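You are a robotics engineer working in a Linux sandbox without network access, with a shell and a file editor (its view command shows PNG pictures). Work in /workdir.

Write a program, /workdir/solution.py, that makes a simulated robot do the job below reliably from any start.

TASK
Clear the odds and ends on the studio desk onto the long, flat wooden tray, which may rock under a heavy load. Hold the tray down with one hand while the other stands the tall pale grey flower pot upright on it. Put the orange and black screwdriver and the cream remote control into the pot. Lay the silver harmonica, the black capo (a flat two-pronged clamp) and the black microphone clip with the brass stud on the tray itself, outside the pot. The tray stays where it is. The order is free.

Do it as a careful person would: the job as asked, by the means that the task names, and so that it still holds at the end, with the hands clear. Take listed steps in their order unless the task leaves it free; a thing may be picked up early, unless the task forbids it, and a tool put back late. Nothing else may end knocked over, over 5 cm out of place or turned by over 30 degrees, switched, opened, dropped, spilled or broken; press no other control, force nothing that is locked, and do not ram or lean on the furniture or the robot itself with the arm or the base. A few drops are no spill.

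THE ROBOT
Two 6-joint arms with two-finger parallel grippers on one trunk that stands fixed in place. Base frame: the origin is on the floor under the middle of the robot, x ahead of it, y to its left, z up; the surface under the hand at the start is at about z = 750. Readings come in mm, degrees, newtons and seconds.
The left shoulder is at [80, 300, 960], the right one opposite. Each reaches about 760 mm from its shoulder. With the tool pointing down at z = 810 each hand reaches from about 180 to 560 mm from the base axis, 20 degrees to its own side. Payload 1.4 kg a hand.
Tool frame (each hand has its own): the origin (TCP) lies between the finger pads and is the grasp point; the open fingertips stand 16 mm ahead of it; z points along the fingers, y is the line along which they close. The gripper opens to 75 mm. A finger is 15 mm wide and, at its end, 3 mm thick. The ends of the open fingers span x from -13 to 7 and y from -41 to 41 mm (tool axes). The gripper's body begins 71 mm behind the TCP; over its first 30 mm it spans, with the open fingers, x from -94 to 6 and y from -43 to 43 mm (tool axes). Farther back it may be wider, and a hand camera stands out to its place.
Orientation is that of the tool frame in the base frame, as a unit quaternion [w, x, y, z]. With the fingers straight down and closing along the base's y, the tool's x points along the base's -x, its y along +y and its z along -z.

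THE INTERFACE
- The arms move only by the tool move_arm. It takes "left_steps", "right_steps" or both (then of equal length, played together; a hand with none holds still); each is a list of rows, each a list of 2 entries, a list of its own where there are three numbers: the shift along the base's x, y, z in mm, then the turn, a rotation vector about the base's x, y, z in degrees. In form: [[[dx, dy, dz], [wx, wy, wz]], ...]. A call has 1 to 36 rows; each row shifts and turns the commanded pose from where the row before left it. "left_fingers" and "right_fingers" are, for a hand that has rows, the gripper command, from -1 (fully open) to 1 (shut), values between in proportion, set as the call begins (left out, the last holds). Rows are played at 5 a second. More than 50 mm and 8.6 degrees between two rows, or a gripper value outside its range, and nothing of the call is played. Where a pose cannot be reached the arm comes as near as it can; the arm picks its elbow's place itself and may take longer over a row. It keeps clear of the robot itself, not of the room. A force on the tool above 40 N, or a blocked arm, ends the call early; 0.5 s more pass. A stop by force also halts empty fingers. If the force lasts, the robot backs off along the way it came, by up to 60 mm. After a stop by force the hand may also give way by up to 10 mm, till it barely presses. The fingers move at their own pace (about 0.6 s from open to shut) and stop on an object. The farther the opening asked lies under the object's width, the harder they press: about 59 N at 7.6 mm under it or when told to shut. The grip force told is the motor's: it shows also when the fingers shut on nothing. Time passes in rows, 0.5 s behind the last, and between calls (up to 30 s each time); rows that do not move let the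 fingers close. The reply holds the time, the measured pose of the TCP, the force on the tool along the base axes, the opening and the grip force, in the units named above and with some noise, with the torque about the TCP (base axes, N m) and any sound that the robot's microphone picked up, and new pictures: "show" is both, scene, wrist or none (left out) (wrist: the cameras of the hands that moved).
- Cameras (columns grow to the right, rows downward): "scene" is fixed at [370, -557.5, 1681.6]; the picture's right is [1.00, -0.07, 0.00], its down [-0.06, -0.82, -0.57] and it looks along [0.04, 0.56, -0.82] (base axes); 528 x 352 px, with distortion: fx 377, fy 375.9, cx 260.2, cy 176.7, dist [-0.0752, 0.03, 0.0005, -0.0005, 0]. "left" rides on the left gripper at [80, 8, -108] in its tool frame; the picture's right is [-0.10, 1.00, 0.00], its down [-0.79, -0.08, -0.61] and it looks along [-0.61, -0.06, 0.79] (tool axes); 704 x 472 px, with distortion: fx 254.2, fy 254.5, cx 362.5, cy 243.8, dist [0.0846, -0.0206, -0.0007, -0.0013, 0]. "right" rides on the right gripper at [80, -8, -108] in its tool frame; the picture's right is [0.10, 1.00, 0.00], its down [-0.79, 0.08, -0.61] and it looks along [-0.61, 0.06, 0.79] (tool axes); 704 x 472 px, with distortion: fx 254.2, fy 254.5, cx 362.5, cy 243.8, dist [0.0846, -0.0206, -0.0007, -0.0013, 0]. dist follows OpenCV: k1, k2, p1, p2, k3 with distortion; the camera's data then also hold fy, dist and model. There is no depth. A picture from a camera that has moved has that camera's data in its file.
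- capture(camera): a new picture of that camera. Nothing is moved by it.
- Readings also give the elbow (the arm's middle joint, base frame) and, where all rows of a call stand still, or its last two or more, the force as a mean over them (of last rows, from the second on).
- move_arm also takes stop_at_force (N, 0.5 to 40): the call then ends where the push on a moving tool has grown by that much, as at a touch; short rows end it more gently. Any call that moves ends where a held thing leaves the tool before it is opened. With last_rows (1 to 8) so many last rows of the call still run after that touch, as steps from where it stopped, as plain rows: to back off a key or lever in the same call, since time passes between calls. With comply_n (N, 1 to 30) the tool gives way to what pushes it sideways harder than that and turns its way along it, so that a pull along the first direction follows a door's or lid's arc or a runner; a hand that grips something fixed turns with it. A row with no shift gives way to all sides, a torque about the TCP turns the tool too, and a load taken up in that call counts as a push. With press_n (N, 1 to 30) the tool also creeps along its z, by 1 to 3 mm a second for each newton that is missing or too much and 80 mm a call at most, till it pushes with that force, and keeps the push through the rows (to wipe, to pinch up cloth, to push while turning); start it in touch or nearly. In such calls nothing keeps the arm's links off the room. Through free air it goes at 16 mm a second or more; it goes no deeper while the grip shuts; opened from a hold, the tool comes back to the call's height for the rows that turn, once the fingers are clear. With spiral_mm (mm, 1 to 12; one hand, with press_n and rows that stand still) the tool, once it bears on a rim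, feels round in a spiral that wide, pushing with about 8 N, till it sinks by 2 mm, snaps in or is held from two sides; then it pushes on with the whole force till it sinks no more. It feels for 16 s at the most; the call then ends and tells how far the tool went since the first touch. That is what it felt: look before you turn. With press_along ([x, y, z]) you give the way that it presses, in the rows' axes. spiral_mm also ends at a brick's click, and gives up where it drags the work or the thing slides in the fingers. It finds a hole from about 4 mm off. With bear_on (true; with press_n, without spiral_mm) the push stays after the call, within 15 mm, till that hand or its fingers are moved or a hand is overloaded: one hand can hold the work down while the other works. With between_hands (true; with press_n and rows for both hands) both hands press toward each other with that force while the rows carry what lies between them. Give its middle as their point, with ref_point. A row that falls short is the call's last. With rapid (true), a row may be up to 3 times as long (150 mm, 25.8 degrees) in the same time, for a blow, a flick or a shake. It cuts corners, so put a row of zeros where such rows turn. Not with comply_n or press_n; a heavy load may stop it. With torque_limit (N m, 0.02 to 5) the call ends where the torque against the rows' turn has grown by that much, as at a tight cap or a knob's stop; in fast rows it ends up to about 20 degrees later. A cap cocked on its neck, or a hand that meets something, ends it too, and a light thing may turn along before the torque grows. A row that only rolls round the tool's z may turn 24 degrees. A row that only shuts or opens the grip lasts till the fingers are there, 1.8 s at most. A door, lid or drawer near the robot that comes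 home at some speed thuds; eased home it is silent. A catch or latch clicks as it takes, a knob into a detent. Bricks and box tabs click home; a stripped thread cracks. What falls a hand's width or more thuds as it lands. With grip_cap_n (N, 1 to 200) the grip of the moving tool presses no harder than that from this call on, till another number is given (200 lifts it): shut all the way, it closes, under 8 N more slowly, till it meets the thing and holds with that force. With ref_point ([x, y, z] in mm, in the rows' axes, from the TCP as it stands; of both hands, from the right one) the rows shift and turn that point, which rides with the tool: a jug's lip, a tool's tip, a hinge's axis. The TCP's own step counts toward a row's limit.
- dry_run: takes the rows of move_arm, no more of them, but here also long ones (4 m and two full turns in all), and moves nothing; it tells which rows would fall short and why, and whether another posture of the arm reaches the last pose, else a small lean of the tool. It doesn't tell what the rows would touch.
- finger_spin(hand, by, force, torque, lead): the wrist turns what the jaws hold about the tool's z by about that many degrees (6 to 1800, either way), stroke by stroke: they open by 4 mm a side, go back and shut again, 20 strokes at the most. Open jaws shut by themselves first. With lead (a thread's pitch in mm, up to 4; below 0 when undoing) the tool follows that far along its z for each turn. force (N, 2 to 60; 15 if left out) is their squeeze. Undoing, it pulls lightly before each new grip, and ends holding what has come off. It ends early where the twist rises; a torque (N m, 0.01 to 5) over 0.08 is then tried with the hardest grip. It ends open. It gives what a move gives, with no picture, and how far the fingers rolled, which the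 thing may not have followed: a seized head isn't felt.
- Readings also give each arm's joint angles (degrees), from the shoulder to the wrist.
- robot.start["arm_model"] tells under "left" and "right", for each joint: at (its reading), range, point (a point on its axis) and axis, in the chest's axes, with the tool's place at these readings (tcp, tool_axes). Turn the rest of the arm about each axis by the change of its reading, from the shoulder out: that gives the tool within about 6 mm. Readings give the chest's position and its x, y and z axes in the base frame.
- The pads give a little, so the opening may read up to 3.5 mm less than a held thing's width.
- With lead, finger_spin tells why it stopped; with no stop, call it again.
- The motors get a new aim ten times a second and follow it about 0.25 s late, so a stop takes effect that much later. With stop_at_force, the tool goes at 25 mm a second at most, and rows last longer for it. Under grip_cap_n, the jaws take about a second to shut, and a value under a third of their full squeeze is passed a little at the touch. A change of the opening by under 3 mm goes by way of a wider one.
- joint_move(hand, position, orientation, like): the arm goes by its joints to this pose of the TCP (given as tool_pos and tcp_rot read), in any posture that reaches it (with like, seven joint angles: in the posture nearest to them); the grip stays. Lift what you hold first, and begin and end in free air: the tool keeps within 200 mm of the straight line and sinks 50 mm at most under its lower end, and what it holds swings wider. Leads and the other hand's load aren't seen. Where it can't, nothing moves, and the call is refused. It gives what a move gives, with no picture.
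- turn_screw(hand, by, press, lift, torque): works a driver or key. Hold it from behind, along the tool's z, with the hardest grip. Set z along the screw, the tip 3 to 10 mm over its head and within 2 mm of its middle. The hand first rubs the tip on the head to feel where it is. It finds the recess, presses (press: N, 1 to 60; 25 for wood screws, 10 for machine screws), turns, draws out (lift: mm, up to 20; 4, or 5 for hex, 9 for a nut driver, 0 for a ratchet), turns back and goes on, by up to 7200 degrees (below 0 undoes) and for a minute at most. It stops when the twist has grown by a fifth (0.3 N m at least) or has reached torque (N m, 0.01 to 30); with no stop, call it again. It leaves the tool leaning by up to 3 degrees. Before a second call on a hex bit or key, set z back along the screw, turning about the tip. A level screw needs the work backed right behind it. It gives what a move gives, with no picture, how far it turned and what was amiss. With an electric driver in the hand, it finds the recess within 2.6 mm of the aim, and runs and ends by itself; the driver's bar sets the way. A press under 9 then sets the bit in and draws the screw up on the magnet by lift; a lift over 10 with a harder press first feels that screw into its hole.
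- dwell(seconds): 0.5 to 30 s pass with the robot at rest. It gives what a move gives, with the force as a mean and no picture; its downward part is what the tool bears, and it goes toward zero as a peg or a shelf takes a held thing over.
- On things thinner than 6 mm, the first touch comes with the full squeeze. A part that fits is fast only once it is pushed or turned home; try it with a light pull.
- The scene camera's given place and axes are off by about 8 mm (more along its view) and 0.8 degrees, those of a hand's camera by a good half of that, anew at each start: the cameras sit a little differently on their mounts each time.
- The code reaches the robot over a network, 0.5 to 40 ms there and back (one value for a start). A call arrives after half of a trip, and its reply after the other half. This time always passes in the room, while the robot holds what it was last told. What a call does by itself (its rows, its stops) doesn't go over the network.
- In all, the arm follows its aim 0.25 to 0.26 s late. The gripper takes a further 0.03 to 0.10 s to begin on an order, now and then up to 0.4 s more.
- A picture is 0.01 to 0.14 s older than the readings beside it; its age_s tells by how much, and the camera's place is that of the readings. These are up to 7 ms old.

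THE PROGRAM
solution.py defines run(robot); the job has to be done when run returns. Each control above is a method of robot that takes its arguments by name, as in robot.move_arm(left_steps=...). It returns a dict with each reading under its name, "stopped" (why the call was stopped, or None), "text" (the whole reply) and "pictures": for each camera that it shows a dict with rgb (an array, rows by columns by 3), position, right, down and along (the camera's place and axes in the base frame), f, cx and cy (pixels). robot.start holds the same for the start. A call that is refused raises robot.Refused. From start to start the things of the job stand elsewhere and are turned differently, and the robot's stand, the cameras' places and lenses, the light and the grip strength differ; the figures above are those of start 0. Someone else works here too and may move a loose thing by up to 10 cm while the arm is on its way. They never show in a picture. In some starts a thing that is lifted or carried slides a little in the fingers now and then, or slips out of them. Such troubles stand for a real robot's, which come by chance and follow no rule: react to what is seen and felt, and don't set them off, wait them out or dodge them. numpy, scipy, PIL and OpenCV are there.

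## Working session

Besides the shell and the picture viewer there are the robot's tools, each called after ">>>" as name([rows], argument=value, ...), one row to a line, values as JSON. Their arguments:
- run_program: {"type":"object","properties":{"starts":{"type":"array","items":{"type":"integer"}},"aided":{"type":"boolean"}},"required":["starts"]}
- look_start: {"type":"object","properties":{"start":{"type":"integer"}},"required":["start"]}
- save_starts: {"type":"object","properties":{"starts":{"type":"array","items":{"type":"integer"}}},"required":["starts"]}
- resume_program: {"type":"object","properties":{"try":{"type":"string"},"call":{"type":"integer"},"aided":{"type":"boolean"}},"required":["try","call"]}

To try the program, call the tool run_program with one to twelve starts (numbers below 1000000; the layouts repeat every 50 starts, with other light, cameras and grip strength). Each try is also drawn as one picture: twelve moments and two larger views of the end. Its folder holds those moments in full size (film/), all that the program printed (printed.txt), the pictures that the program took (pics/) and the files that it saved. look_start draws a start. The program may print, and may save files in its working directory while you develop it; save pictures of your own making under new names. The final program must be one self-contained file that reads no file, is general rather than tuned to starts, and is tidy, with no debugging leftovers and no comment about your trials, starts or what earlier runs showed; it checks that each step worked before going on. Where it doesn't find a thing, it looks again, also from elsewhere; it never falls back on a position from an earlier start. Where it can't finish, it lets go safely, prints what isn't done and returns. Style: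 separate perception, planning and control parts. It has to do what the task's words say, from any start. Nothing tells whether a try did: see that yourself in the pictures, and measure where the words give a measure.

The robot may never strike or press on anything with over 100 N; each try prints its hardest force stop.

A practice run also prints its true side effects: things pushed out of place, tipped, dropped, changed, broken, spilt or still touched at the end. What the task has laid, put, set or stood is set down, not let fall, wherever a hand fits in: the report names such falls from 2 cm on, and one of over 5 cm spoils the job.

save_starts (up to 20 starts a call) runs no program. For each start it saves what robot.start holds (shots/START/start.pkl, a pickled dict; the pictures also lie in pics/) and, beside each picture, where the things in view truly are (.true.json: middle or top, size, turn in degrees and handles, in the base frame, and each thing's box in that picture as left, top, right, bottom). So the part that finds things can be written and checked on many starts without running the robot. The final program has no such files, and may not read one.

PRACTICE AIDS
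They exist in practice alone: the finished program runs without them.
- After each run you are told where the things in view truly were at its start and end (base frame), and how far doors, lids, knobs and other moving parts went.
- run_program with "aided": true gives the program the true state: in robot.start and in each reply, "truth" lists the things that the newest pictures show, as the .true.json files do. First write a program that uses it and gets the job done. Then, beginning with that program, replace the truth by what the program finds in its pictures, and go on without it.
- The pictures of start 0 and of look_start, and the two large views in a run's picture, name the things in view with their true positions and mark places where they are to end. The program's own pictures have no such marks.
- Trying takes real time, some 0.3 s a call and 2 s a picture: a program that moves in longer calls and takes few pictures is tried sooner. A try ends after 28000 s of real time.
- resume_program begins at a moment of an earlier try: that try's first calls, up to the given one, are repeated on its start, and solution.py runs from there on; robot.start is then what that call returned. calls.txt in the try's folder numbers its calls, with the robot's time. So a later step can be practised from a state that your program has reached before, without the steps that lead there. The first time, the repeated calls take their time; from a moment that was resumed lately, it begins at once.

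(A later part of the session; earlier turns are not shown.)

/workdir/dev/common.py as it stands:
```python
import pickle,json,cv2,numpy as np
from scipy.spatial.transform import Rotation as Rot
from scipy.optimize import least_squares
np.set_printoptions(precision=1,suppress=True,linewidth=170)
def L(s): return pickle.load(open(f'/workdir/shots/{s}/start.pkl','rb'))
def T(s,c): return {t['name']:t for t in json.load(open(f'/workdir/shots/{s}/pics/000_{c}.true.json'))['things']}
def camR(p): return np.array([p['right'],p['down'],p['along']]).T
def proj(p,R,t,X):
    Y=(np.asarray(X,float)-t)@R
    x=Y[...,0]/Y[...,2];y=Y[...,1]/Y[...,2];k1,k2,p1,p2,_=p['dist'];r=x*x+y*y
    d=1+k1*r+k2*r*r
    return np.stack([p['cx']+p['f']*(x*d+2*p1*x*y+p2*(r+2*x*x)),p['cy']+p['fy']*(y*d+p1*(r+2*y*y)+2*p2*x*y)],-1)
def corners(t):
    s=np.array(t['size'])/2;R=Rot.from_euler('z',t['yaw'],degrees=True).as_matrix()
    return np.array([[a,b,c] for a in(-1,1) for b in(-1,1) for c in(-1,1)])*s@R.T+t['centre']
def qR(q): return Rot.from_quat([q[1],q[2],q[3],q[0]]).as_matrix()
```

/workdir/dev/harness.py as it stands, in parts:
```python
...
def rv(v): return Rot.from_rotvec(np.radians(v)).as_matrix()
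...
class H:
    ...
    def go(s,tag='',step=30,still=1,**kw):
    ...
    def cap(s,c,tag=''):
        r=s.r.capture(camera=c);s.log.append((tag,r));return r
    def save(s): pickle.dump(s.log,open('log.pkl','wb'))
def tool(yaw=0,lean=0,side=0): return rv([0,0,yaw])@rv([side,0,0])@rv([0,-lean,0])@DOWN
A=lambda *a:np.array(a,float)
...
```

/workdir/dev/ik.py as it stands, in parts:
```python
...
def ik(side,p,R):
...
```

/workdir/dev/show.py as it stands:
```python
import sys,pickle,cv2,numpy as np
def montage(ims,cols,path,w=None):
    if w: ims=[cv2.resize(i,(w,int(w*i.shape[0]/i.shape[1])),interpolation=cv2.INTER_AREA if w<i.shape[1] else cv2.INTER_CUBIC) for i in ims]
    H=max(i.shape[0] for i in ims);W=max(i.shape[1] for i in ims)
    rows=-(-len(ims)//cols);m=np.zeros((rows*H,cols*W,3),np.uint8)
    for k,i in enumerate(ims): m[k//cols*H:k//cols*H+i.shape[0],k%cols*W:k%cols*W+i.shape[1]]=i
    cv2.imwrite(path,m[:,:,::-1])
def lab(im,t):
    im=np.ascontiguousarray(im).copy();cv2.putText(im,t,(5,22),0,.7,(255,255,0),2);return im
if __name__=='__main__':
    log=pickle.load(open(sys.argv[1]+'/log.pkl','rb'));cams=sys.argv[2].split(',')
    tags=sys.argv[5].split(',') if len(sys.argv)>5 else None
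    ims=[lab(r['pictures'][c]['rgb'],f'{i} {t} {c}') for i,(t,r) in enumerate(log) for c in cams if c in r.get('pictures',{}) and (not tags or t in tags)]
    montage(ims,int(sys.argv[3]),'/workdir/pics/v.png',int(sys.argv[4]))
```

>>> run_program(starts=[9], aided=true)

```text
start 9: the program ran to its end; ended at 71 s after 36 calls; force stops 0; side effects: none; picture: runs/005_start9/film.png
truly, at the start (base frame, mm): capo middle [524.0, -48.0, 756.0], turned -90.0 degrees; keyboard tray middle [400.0, -10.0, 757.0], turned -90.0 degrees; flower pot middle [570.0, -170.0, 843.0], turned -90.0 degrees; cross screwdriver middle [528.0, 144.0, 765.0], turned 89.0 degrees; remote control middle [335.0, -315.0, 755.0], turned 0.0 degrees; harmonica middle [335.0, 269.0, 760.0], turned -90.0 degrees; microphone clip middle [450.0, 252.0, 765.0], turned -90.0 degrees; stop key middle [421.0, -323.0, 779.0], slid to -0.0 (shut 0.0, open 3.0); play key middle [421.0, -351.0, 779.0], slid to -0.0 (shut 0.0, open 3.0); fourth a sharp mini keyboard key middle [398.0, 347.0, 773.0], turned to -0.0 degrees (shut 0.0, open 3.0); fifth c mini keyboard key middle [381.0, 320.0, 767.0], turned to -0.0 degrees (shut 0.0, open 3.0); fourth b mini keyboard key middle [379.0, 338.0, 767.0], turned to -0.0 degrees (shut 0.0, open 3.0); fourth g sharp mini keyboard key middle [399.0, 365.0, 773.0], turned to -0.0 degrees (shut 0.0, open 3.0); solo key middle [472.0, -323.0, 779.0], slid to -0.0 (shut 0.0, open 3.0); fourth a mini keyboard key middle [376.0, 357.0, 767.0], turned to -0.0 degrees (shut 0.0, open 3.0); record key middle [421.0, -379.0, 779.0], slid to -0.0 (shut 0.0, open 3.0)
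truly, at the end (base frame, mm): capo middle [523.0, -42.0, 756.0], turned -86.0 degrees; keyboard tray middle [400.0, -10.0, 757.0], turned -90.0 degrees; flower pot middle [585.0, -130.0, 843.0], turned -144.0 degrees; cross screwdriver middle [528.0, 144.0, 765.0], turned 89.0 degrees; remote control middle [335.0, -315.0, 755.0], turned 0.0 degrees; harmonica middle [335.0, 269.0, 760.0], turned -90.0 degrees; microphone clip middle [450.0, 252.0, 765.0], turned -90.0 degrees; fifth c mini keyboard key middle [381.0, 320.0, 767.0], turned to -0.0 degrees (shut 0.0, open 3.0); fourth b mini keyboard key middle [379.0, 338.0, 767.0], turned to -0.0 degrees (shut 0.0, open 3.0); fourth a sharp mini keyboard key middle [398.0, 347.0, 773.0], turned to -0.0 degrees (shut 0.0, open 3.0); fourth a mini keyboard key middle [376.0, 357.0, 767.0], turned to -0.0 degrees (shut 0.0, open 3.0); fourth g sharp mini keyboard key middle [399.0, 365.0, 773.0], turned to -0.0 degrees (shut 0.0, open 3.0); fourth g mini keyboard key middle [376.0, 375.0, 767.0], turned to -0.0 degrees (shut 0.0, open 3.0); fourth f sharp mini keyboard key middle [400.0, 383.0, 773.0], turned to -0.0 degrees (shut 0.0, open 3.0); monitor controller mute key middle [500.0, 340.0, 773.0], slid to -0.0 (shut 0.0, open 3.0); fourth f mini keyboard key middle [381.0, 394.0, 767.0], turned to -0.0 degrees (shut 0.0, open 3.0)
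truly, parts that move: stop key slides from 0 (shut) to 3 (open) mm: -0 at the start, -0 to -0 on the way, -0 at the end; play key slides from 0 (shut) to 3 (open) mm: -0 at the start, -0 to -0 on the way, -0 at the end; fourth a sharp mini keyboard key turns from 0 (shut) to 3 (open) degrees: -0 at the start, -0 to -0 on the way, -0 at the end; fifth c mini keyboard key turns from 0 (shut) to 3 (open) degrees: -0 at the start, -0 to -0 on the way, -0 at the end; fourth b mini keyboard key turns from 0 (shut) to 3 (open) degrees: -0 at the start, -0 to -0 on the way, -0 at the end; fourth g sharp mini keyboard key turns from 0 (shut) to 3 (open) degrees: -0 at the start, -0 to -0 on the way, -0 at the end; solo key slides from 0 (shut) to 3 (open) mm: -0 at the start, -0 to -0 on the way, -0 at the end; fourth a mini keyboard key turns from 0 (shut) to 3 (open) degrees: -0 at the start, -0 to -0 on the way, -0 at the end
0.9 0.5 4.4] F [-0.1, 0.2, -2.2] q [20.2, 39.2, 0.0, 94.8, 46.8, 90.6, 24.5] w 0.0 None
x left t 43.2 err [-0.3  0.1 -3.9] [0.9 0.2 4.8] F [4.1, -1.4, -0.4] q [7.2, 36.2, 0.0, 100.4, 43.8, 90.8, 12.0] w 0.0 None
touch left 46.1 [400.2, 250.0, 777.3] [-2.2, 0.2, 1.1] stopped in row 12 (left hand): the force on the tool changed by as much as was asked; the commanded pose now lies on the row's line, as far along as the tool got
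x left t 47.0 err [-3.9  0.2 -7. ] [0.9 0.5 4.6] F [-0.2, 0.3, -2.6] q [7.3, 35.2, 0.0, 101.0, 44.4, 90.9, 11.9] w 0.0 None
x left t 48.5 err [-0.8  2.2 -2.6] [0.8 0.3 4.4] F [4.0, -1.7, -1.1] q [24.6, 29.8, 0.0, 110.9, 40.0, 90.6, 28.9] w 0.0 None
touch left 51.1 [338.9, 149.7, 779.7] [3.2, -0.3, -0.1] stopped in row 10 (left hand): the force on the tool changed by as much as was asked; the commanded pose now lies on the row's line, as far along as the tool got
x left t 52.0 err [-5.3  1.5 -3.8] [0.9 0.5 4.2] F [-0.2, 0.2, -2.1] q [24.9, 28.7, 0.0, 110.4, 41.8, 90.6, 29.2] w 0.0 None
x left t 53.7 err [-3.3 -0.8  4.7] [ 0.5 -0.8  4.5] F [-6.0, 2.1, 0.0] q [18.7, 50.5, 0.0, 72.4, 56.5, 90.7, 23.2] w 0.0 None
touch left 57.3 [459.5, 148.1, 774.6] [0.1, -0.1, 0.8] stopped in row 15 (left hand): the force on the tool changed by as much as was asked; the commanded pose now lies on the row's line, as far along as the tool got
x left t 58.2 err [ -3.2   1.6 -10.9] [0.8 0.1 4.5] F [0.0, 0.2, -2.2] q [18.7, 52.3, 0.0, 71.7, 56.4, 90.7, 23.2] w 0.0 None
x left t 60.1 err [ 2.7 -1.7 -4. ] [ 0.7 -1.   4.7] F [4.1, -1.0, 1.1] q [7.8, 22.9, 0.0, 96.2, 60.1, 90.8, 12.5] w 0.0 None
rem right t 61.8 err [1.7 3.7 5.9] [ 0.3 -0.9  0.2] F [0.4, 1.4, 1.6] q [-1.8, 29.8, 0.0, 97.8, 51.5, 89.7, -2.1] w 0.0 None
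x right t 64.2 err [-8.5 -2.4  3.5] [0.  1.3 0.4] F [-0.8, 0.4, 0.2] q [28.3, 44.0, 0.0, 70.5, 66.6, 89.5, 7.9] w 0.0 None
capo right t 65.9 err [1.7 1.6 5.8] [ 1.2 -0.4  0.4] F [-6.6, -3.8, -0.1] q [29.7, 72.2, 0.0, 22.8, 69.1, 90.4, 4.4] w 0.0 None
x right t 67.6 err [ 0.1  3.2 -3.8] [-0.   0.1  1. ] F [5.9, 3.6, 0.1] q [28.6, 44.6, 0.0, 61.7, 73.8, 90.0, 7.7] w 0.0 None
x right t 69.3 err [ 1.6  3.7 -1.4] [0.6 0.  1.2] F [3.3, 1.7, 1.1] q [19.8, 26.6, 0.0, 66.5, 76.8, 91.0, 8.6] w 0.0 None
pot right t 70.5 err [-38.9   4.4   2.7] [0.3 0.6 0.5] F [-8.7, -2.7, -4.0] q [16.7, 48.1, 0.0, 29.8, 87.6, 91.1, 6.2] w 0.0 None
pot right t 71.5 err [-59.1   3.7   3. ] [-0.2  3.6  0.7] F [-2.2, -0.7, 0.7] q [15.6, 55.6, 0.0, 16.3, 86.7, 91.4, 4.6] w 0.0 None
```

```bash
cd /workdir; R=runs/005_start9; head -c 4200 $R/printed.txt | grep -v '^\(left_\|right_\|chest\|left j\|right j\)' | cut -c1-260; python3 - <<'E'
import pickle
for t,r in pickle.load(open('/workdir/runs/005_start9/log.pkl','rb')):
    ex=[l for l in r['text'].split('\n') if not l.startswith(('left','right','chest','time'))]
    if ex and t not in('hand','touch'): print(t,ex)
E
python3 dev/show.py $R left,right 3 660 hand,harm,clip,screw,capo,pot
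```

```text
up left t 1.4 err [-0.4  2.2 -5.8] [ 0.3  0.8 -0.2] F [1.6, 0.1, -1.3] q [7.6, 22.5, 0.0, 90.4, 67.9, 90.2, 7.4] w 0.1 None
up right t 1.4 err [-1.1 -0.4 -6. ] [0.1 0.7 0. ] F [6.2, 0.0, 0.5] q [3.0, 21.0, 0.0, 85.7, 74.1, 89.9, 3.0] w 0.0 None
x left t 5.1 err [-2.9  1.6  2.2] [ 0.1  0.3 -0.1] F [-2.4, 1.2, 0.7] q [25.0, 30.0, 0.0, 84.4, 65.9, 89.9, 24.9] w 74.9 None
x right t 5.1 err [-0.3 -3.1 -0.7] [-0.6  0.  -0.6] F [-2.5, 0.0, -1.3] q [12.3, 7.9, 0.0, 91.1, 66.4, 42.2, -70.7] w 0.0 None
x left t 8.3 err [-0.3 -0.2 -3.3] [ 0.2  0.6 -0.1] F [2.6, -2.0, -0.5] q [21.2, 20.4, 0.0, 99.5, 60.7, 89.9, 100.9] w 74.9 None
x left t 10.2 err [-0.8 -0.1 -3.1] [ 0.2  0.6 -0.1] F [1.8, -0.1, -0.9] q [21.2, 20.3, 0.0, 99.7, 60.7, 89.9, 100.9] w 0.0 None
x left t 13.9 err [-2.7 -0.1  2.2] [0.3 0.3 0.2] F [-3.0, 0.5, 0.5] q [15.5, 26.1, 0.0, 94.9, 59.4, 90.1, 15.7] w 0.0 None
x right t 13.9 err [-1.6  1.5  0.8] [ 0.3 -0.2  0.6] F [-4.3, 0.2, -1.7] q [3.3, 20.0, 0.0, 85.4, 74.5, 89.6, 2.8] w 0.0 None
harm left t 15.3 err [ 1.8 -1.   4.7] [ 0.3 -0.6  0.3] F [-0.3, -0.4, 1.9] q [4.7, 31.5, 0.0, 98.1, 49.9, 90.3, 5.0] w 0.0 None
harm left t 18.2 err [-1.7  2.7 -1.6] [0.4 0.7 0.9] F [2.0, -0.5, -0.7] q [20.0, 22.8, 0.0, 119.0, 39.0, 90.1, -49.1] w 0.0 None
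clip left t 21.1 err [1.6 1.1 4.7] [ 0.3 -0.6 -0.3] F [-6.4, 0.0, 0.1] q [5.7, 55.6, 0.0, 59.3, 64.6, 90.3, 5.3] w 0.0 None
clip left t 24.2 err [-1.1  2.  -4. ] [0.4 0.7 0.4] F [2.9, -0.4, -1.6] q [16.7, 42.4, 0.0, 85.7, 52.7, 90.2, -62.9] w 0.0 None
clip left t 29.6 err [-0.2 -1.2 -2.8] [-0.   0.7 -0.1] F [2.6, -0.2, 0.1] q [-4.6, 37.1, 0.0, 94.6, 49.1, 90.0, 75.2] w 0.0 None
screw left t 32.5 err [-4.4 10.4  1.3] [-0.7  0.5  5.2] F [-4.8, 1.6, 0.1] q [17.0, 74.5, 0.0, 19.0, 77.4, 92.9, 22.0] w 0.0 None
capo left t 34.1 err [-8.7  8.9 -7.2] [-1.   2.   4.8] F [6.4, -3.5, -0.3] q [30.1, 56.7, 0.0, 57.2, 43.1, 94.5, 14.3] w 0.0 None
x left t 36.2 err [-5.2  9.1 -7. ] [0.9 0.8 4.2] F [3.7, -2.4, -1.1] q [20.2, 40.2, 0.0, 94.3, 46.6, 90.6, 24.5] w 0.0 None
touch left 39.4 [396.9, 159.3, 774.0] [-0.3, 0.2, -1.4] stopped in row 14 (left hand): the force on the tool changed by as much as was asked; the commanded pose now lies on the row's line, as far along as the tool got
time_s: 39.4
stopped in row 14 (left hand): the force on the tool changed by as much as was asked; the commanded pose now lies on the row's line, as far along as the tool got
z left t 40.7 err [ 0.1 -0.1  0. ] [ 0.6 -0.2  4.5] F [0.3, 0.5, 0.4] q [20.1, 42.0, 0.0, 96.0, 42.1, 90.6, 24.6] w 0.0 None
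x left t 41.6 err [-3.1  0.8 -6.5] [0.9 0.5 4.4] F [-0.1, 0.2, -2.2] q [20.2, 39.2, 0.0, 94.8, 46.8, 90.6, 24.5] w 0.0 None
x left t 43.2 err [-0.3  0.1 -3.9] [0.9 0.2 4.8] F [4.1, -1.4, -0.4] q [7.2, 36.2, 0.0, 100.4, 43.8, 90.8, 12.0] w 0.0 None
touch left 46.1 [400.2, 250.0, 777.3] [-2.2, 0.2, 1.1] stopped in row 12 (left hand): the force on the tool changed by as much as was asked; the commanded pose now lies on the row's line, as far along as the tool got
x left t 47.0 err [-3.9  0.2 -7. ] [0.9 0.5 4.6] F [-0.2, 0.3, -2.6] q [7.3, 35.2, 0.0, 101.0, 44.4, 90.9, 11.9] w 0.0 None
x left t 48.5 err [-0.8  2.2 -2.6] [0.8 0.3 4.4] F [4.0, -1.7, -1.1] q [24.6, 29.8, 0.0, 110.9, 40.0, 90.6, 28.9] w 0.0 None
touch left 51.1 [338.9, 149.7, 779.7] [3.2, -0.3, -0.1] stopped in row 10 (left hand): the force on the tool changed by as much as was asked; the commanded pose now lies on the row's line, as far along
```

View /workdir/pics/v.png

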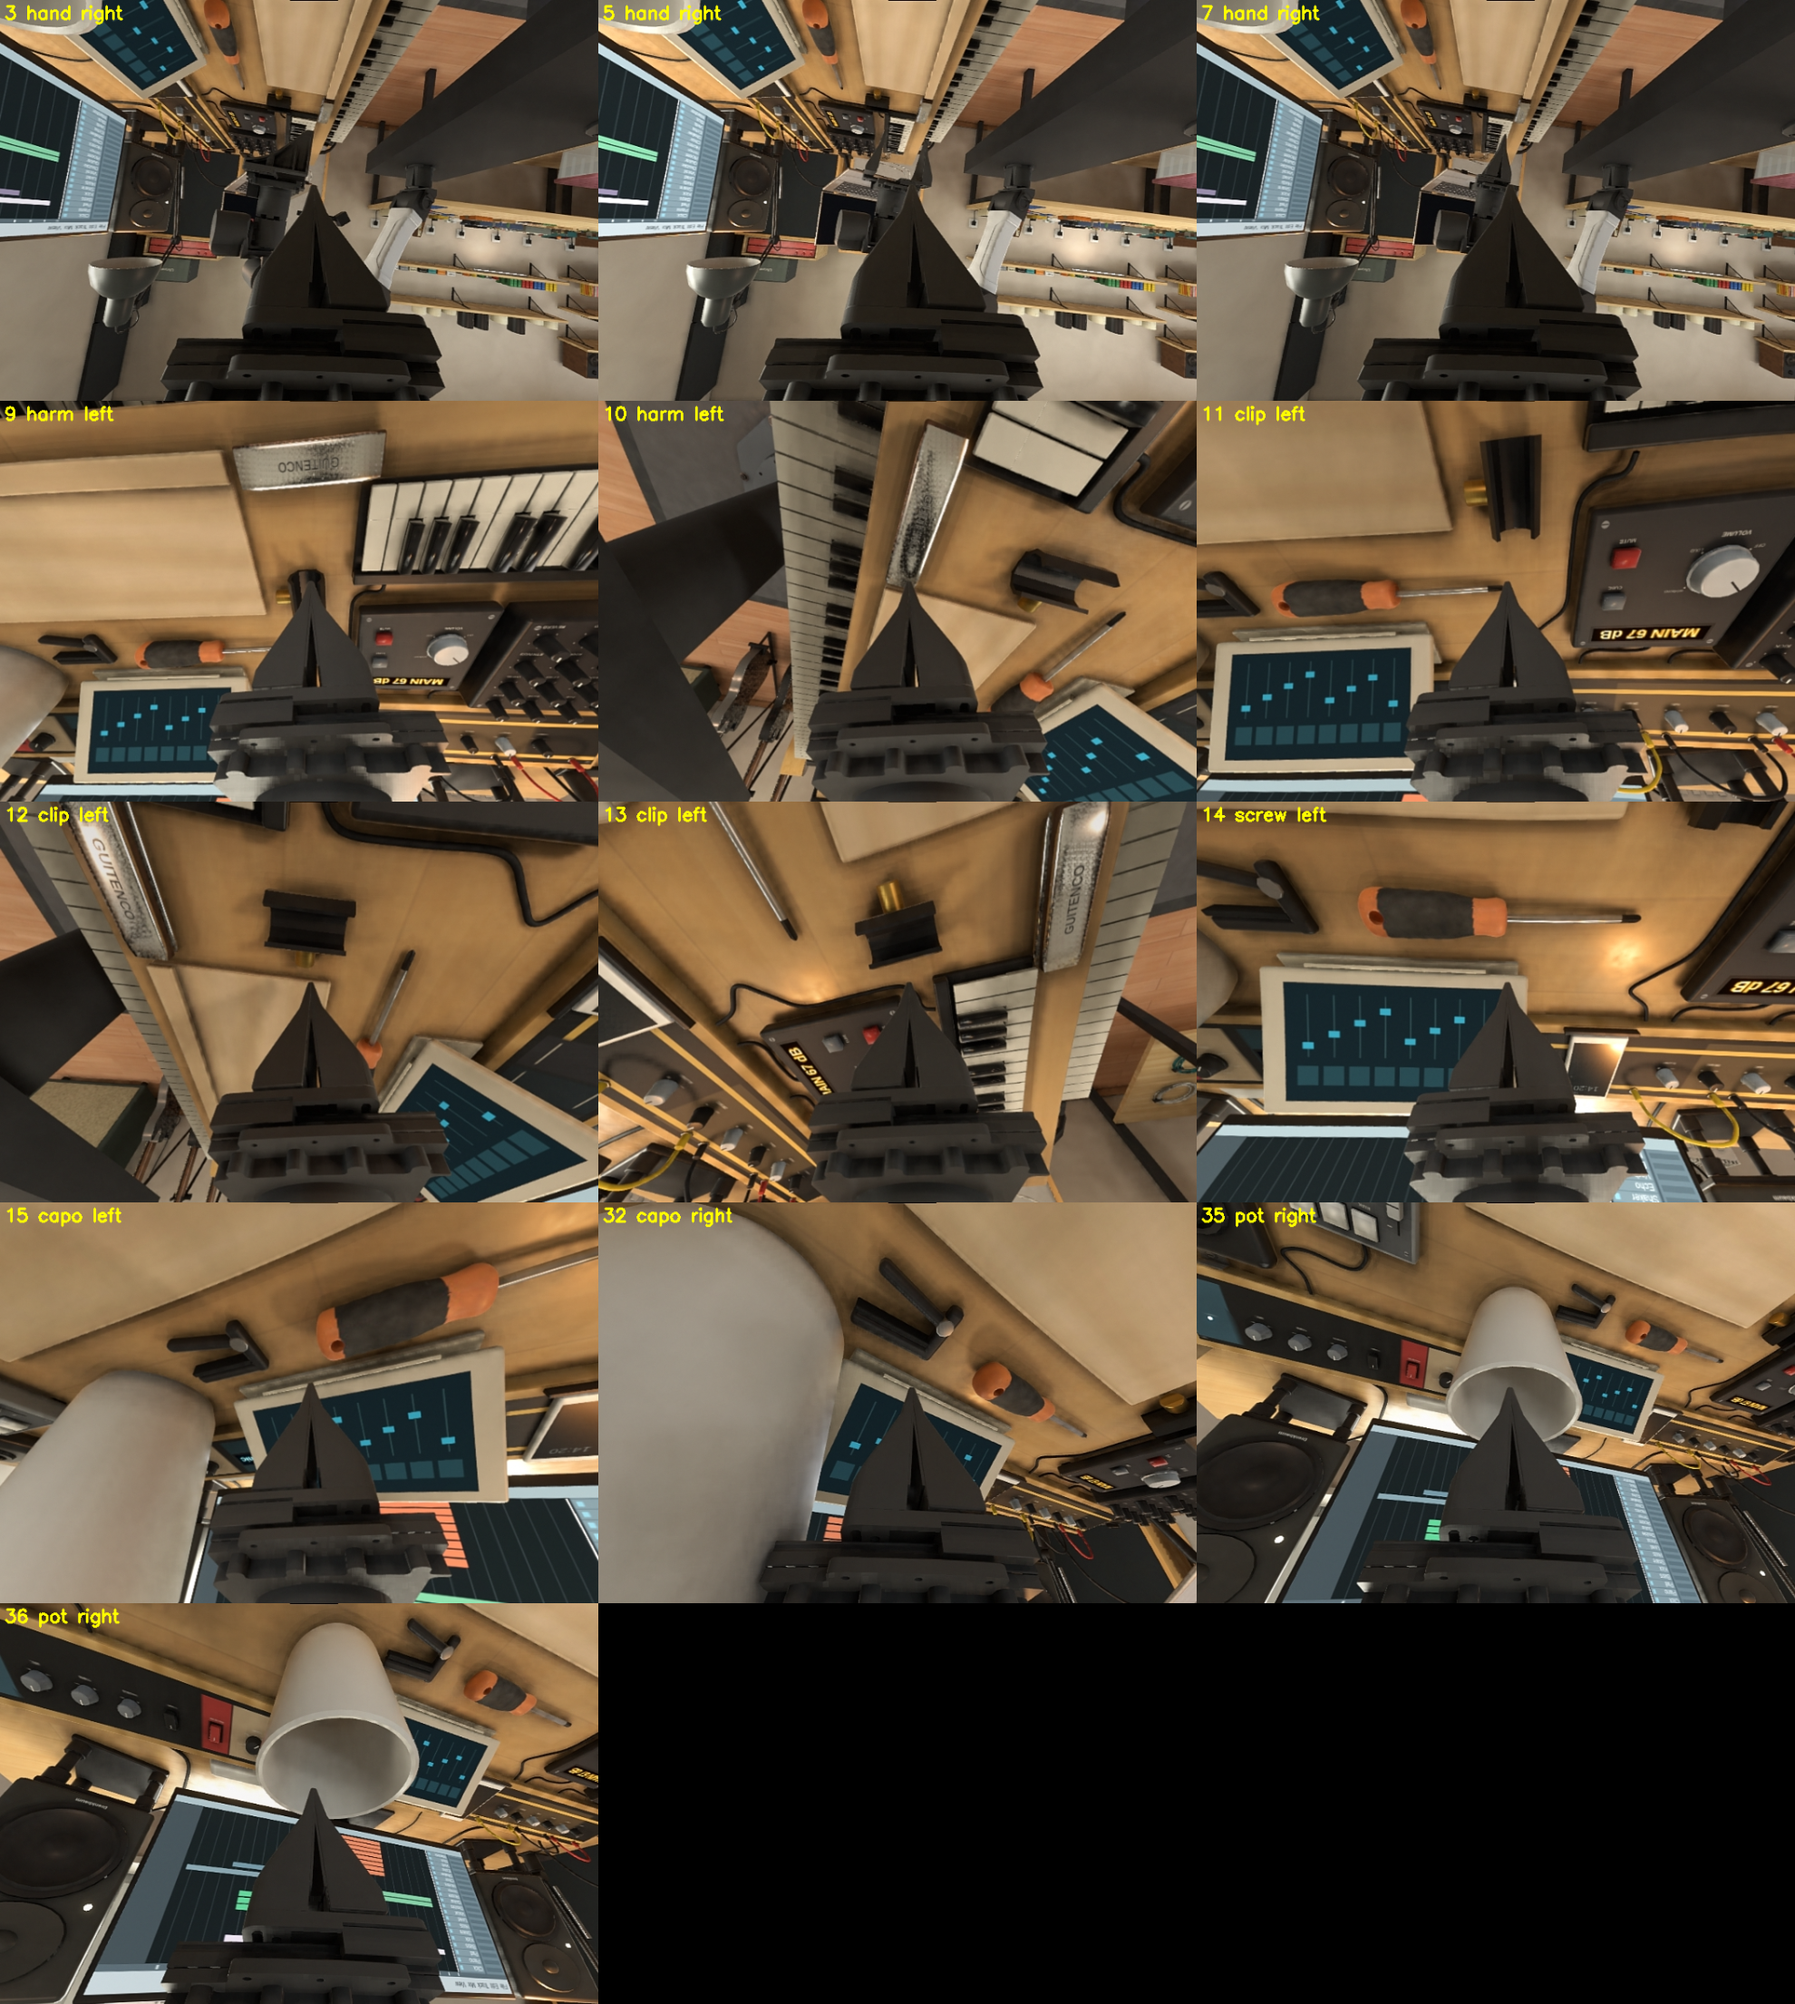

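```bash
cd /workdir; cat dev/harness.py > solution.py; cat >> solution.py <<'E'
def run(robot):
    h=H(robot);rng=np.random.default_rng(0);out=[]
    try:
        h.go('up',left=(A(400,220,880),tool(0,15)),right=(A(340,-300,960),tool(0,10)),left_fingers=1,right_fingers=1)
        b=(A(420,180,850),tool(-10,15))
        for i in range(60):
            s=[1,1,.15,.05][i%4]
            if s==1: p=b[0]+rng.uniform(-1,1,3)*[60,60,30];R=rv(rng.uniform(-1,1,3)*[15,12,35])@b[1]
            else: p=h.cmd['left'][0]+rng.uniform(-1,1,3)*60*s;R=rv(rng.uniform(-1,1,3)*15*s)@h.cmd['left'][1]
            r=h.go('r',left=(p,R),step=[30,12][i//4%2],still=i//8%2,show='wrist' if i%4==0 else 'none');out.append((p,R,r['left_joint angles']))
        pickle.dump(out,open('fr.pkl','wb'))
        h.go('x',left=(A(400,120,900),tool(0,0)),right=(A(330,-170,1080),tool(90,20)),left_fingers=-1)
        h.cap('right','hand')
        h.go('x',left=(A(400,120,900),tool(-90,0)));h.cap('right','hand')
        h.go('x',left=(A(400,120,900),tool(0,0)),right=(A(330,-150,990),tool(40,50)))
        h.cap('right','hand')
        h.go('x',left=(A(400,120,900),tool(-90,0)));h.cap('right','hand')
    finally: h.save()
E
```

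```text
(no output)
```

>>> run_program(starts=[5], aided=true)

```text
start 5: the program ran to its end; ended at 97 s after 69 calls; force stops 0; side effects: none; picture: runs/006_start5/film.png
truly, at the start (base frame, mm): capo middle [574.0, -48.0, 756.0], turned -90.0 degrees; keyboard tray middle [450.0, -10.0, 757.0], turned -90.0 degrees; flower pot middle [620.0, -170.0, 843.0], turned -90.0 degrees; cross screwdriver middle [580.0, 100.0, 765.0], turned -90.0 degrees; remote control middle [378.0, -395.0, 755.0], turned 6.0 degrees; harmonica middle [385.0, 269.0, 760.0], turned -90.0 degrees; microphone clip middle [500.0, 252.0, 765.0], turned -90.0 degrees; fifth c mini keyboard key middle [431.0, 320.0, 767.0], turned to -0.0 degrees (shut 0.0, open 3.0); fourth b mini keyboard key middle [429.0, 338.0, 767.0], turned to -0.0 degrees (shut 0.0, open 3.0); stop key middle [471.0, -323.0, 779.0], slid to -0.0 (shut 0.0, open 3.0); fourth a sharp mini keyboard key middle [448.0, 347.0, 773.0], turned to -0.0 degrees (shut 0.0, open 3.0); fourth a mini keyboard key middle [426.0, 357.0, 767.0], turned to -0.0 degrees (shut 0.0, open 3.0); play key middle [471.0, -351.0, 779.0], slid to -0.0 (shut 0.0, open 3.0); fourth g sharp mini keyboard key middle [449.0, 365.0, 773.0], turned to -0.0 degrees (shut 0.0, open 3.0); fourth g mini keyboard key middle [426.0, 375.0, 767.0], turned to -0.0 degrees (shut 0.0, open 3.0); fourth f sharp mini keyboard key middle [450.0, 383.0, 773.0], turned to -0.0 degrees (shut 0.0, open 3.0)
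truly, at the end (base frame, mm): capo middle [574.0, -48.0, 756.0], turned -90.0 degrees; keyboard tray middle [450.0, -10.0, 757.0], turned -90.0 degrees; flower pot middle [620.0, -170.0, 843.0], turned -90.0 degrees; cross screwdriver middle [580.0, 100.0, 765.0], turned -90.0 degrees; remote control middle [378.0, -395.0, 755.0], turned 6.0 degrees; harmonica middle [385.0, 269.0, 760.0], turned -90.0 degrees; microphone clip middle [500.0, 252.0, 765.0], turned -90.0 degrees; third a sharp piano key middle [356.0, 144.0, 682.0], turned to -0.0 degrees (shut 0.0, open 4.0); third g sharp piano key middle [356.0, 168.0, 682.0], turned to -0.0 degrees (shut 0.0, open 4.0); fourth c sharp piano key middle [356.0, 97.0, 682.0], turned to -0.0 degrees (shut 0.0, open 4.0); third f sharp piano key middle [356.0, 191.0, 682.0], turned to -0.0 degrees (shut 0.0, open 4.0); fourth d sharp piano key middle [356.0, 74.0, 682.0], turned to -0.0 degrees (shut 0.0, open 4.0); fifth c mini keyboard key middle [431.0, 320.0, 767.0], turned to -0.0 degrees (shut 0.0, open 3.0); fourth b mini keyboard key middle [429.0, 338.0, 767.0], turned to -0.0 degrees (shut 0.0, open 3.0); third d sharp piano key middle [356.0, 238.0, 682.0], turned to -0.0 degrees (shut 0.0, open 4.0); third b piano key middle [314.0, 131.0, 669.0], turned to -0.0 degrees (shut 0.0, open 4.0)
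truly, parts that move: fifth c mini keyboard key turns from 0 (shut) to 3 (open) degrees: -0 at the start, -0 to -0 on the way, -0 at the end; fourth b mini keyboard key turns from 0 (shut) to 3 (open) degrees: -0 at the start, -0 to -0 on the way, -0 at the end; stop key slides from 0 (shut) to 3 (open) mm: -0 at the start, -0 to -0 on the way, -0 at the end; fourth a sharp mini keyboard key turns from 0 (shut) to 3 (open) degrees: -0 at the start, -0 to -0 on the way, -0 at the end; fourth a mini keyboard key turns from 0 (shut) to 3 (open) degrees: -0 at the start, -0 to -0 on the way, -0 at the end; play key slides from 0 (shut) to 3 (open) mm: -0 at the start, -0 to -0 on the way, -0 at the end; fourth g sharp mini keyboard key turns from 0 (shut) to 3 (open) degrees: -0 at the start, -0 to -0 on the way, -0 at the end; fourth g mini keyboard key turns from 0 (shut) to 3 (open) degrees: -0 at the start, -0 to -0 on the way, -0 at the end
.3 -0.1] F [-5.5, 1.4, 0.3] q [12.7, 39.7, 0.0, 82.4, 55.5, 102.0, 36.3] w 0.1 None
r left t 68.2 err [-0.8  0.2  3.1] [-0.2 -0.2 -0.3] F [-4.5, 2.4, -0.2] q [12.8, 40.0, 0.0, 81.4, 56.3, 102.7, 36.8] w 0.1 None
r left t 70.1 err [ 0.4  1.5 -3.6] [0.5 0.6 0.5] F [0.7, 1.0, -0.8] q [19.4, 28.0, 0.0, 103.0, 30.2, 80.0, 8.3] w 0.1 None
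r left t 71.8 err [-0.5 -0.6  2. ] [-0.6 -0.2 -0.2] F [-5.4, 3.0, -0.2] q [21.3, 33.5, 0.0, 95.9, 48.0, 106.3, 31.8] w 0.1 None
r left t 72.5 err [ 0.1 -1.6  2.3] [-0.2 -0.5 -0.2] F [-5.3, 3.0, 0.8] q [21.2, 36.4, 0.0, 93.3, 48.7, 107.5, 33.3] w 0.1 None
r left t 73.3 err [ 0.4 -2.2 -0.3] [-0.  -0.   0.1] F [-1.1, -0.2, 0.2] q [21.0, 36.4, 0.0, 93.3, 48.7, 107.5, 33.1] w 0.1 None
r left t 75.2 err [ 0.9 -2.5  3.1] [ 0.1 -0.9  0.3] F [-7.1, 0.1, -0.3] q [13.6, 33.6, 0.0, 88.9, 45.8, 76.0, -8.6] w 0.1 None
r left t 77.3 err [ 0.3 -2.8 -2.3] [-0.2  0.4  0.2] F [5.9, -1.6, -0.9] q [13.5, 24.2, 0.0, 104.4, 47.7, 83.1, -24.6] w 0.1 None
r left t 78.0 err [ 1.2 -0.5  2.2] [-0.2 -0.1  0.5] F [-2.7, 0.7, 0.3] q [13.9, 24.3, 0.0, 104.4, 46.6, 84.0, -24.6] w 0.1 None
r left t 78.8 err [1.4 0.2 1.7] [-0.  -0.3  0.1] F [1.7, -0.2, 0.2] q [13.8, 24.3, 0.0, 104.5, 45.7, 83.7, -24.5] w 0.1 None
r left t 80.9 err [ 1.3 -0.8  6. ] [-0.1 -0.6 -0.1] F [0.5, 0.8, 2.3] q [18.9, 24.8, 0.0, 108.8, 21.9, 102.4, 20.8] w 0.1 None
r left t 82.2 err [-2.7 -2.2 -6. ] [ 0.1  0.7 -0.1] F [5.0, -0.2, -2.6] q [10.5, 22.2, 0.0, 109.7, 24.9, 81.1, 9.3] w 0.1 None
r left t 83.2 err [-1.2 -0.9 -5.2] [0.5 0.5 0.3] F [1.6, -1.0, -0.8] q [8.5, 20.8, 0.0, 109.7, 26.2, 79.6, 9.0] w 0.1 None
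r left t 84.1 err [ 1.5 -0.4 -3.7] [-0.1  0.2  0.4] F [4.5, -0.7, -0.6] q [8.6, 20.3, 0.0, 109.8, 26.2, 79.6, 8.8] w 0.1 None
x left t 87.2 err [-0.3  0.6  2.1] [-0.3 -0.3 -0.1] F [-9.5, 6.3, -1.3] q [25.0, 35.0, 0.0, 76.4, 68.1, 89.9, 24.9] w 74.9 None
x right t 87.2 err [ -0.1 -11.2 -11.6] [-0.8  0.3 -7.6] F [-3.4, -0.2, -2.0] q [21.5, 4.6, 0.0, 78.3, 87.7, 73.2, -59.5] w 0.4 None
x left t 90.5 err [ 1.4  0.6 -3.4] [0.2 0.8 0.5] F [4.0, -2.9, 1.4] q [33.0, 32.8, 0.0, 81.2, 66.7, 89.7, -56.5] w 74.9 None
x left t 93.9 err [ 0.  -2.1 -3.4] [ 0.2  0.3 -0.5] F [3.1, -1.6, -0.3] q [25.4, 36.5, 0.0, 75.4, 68.5, 90.0, 24.9] w 74.9 None
x right t 93.9 err [  0.6  -9.1 -10.5] [ 2.3  2.9 -5.9] F [3.2, -0.3, 2.0] q [22.0, -25.9, 0.0, 135.8, 21.9, 78.5, -5.3] w 0.4 None
x left t 97.3 err [ 1.5  1.  -4.2] [0.4 0.7 0.6] F [4.4, -3.1, 0.8] q [33.1, 32.9, 0.0, 81.4, 66.5, 89.9, -56.3] w 74.9 None
```

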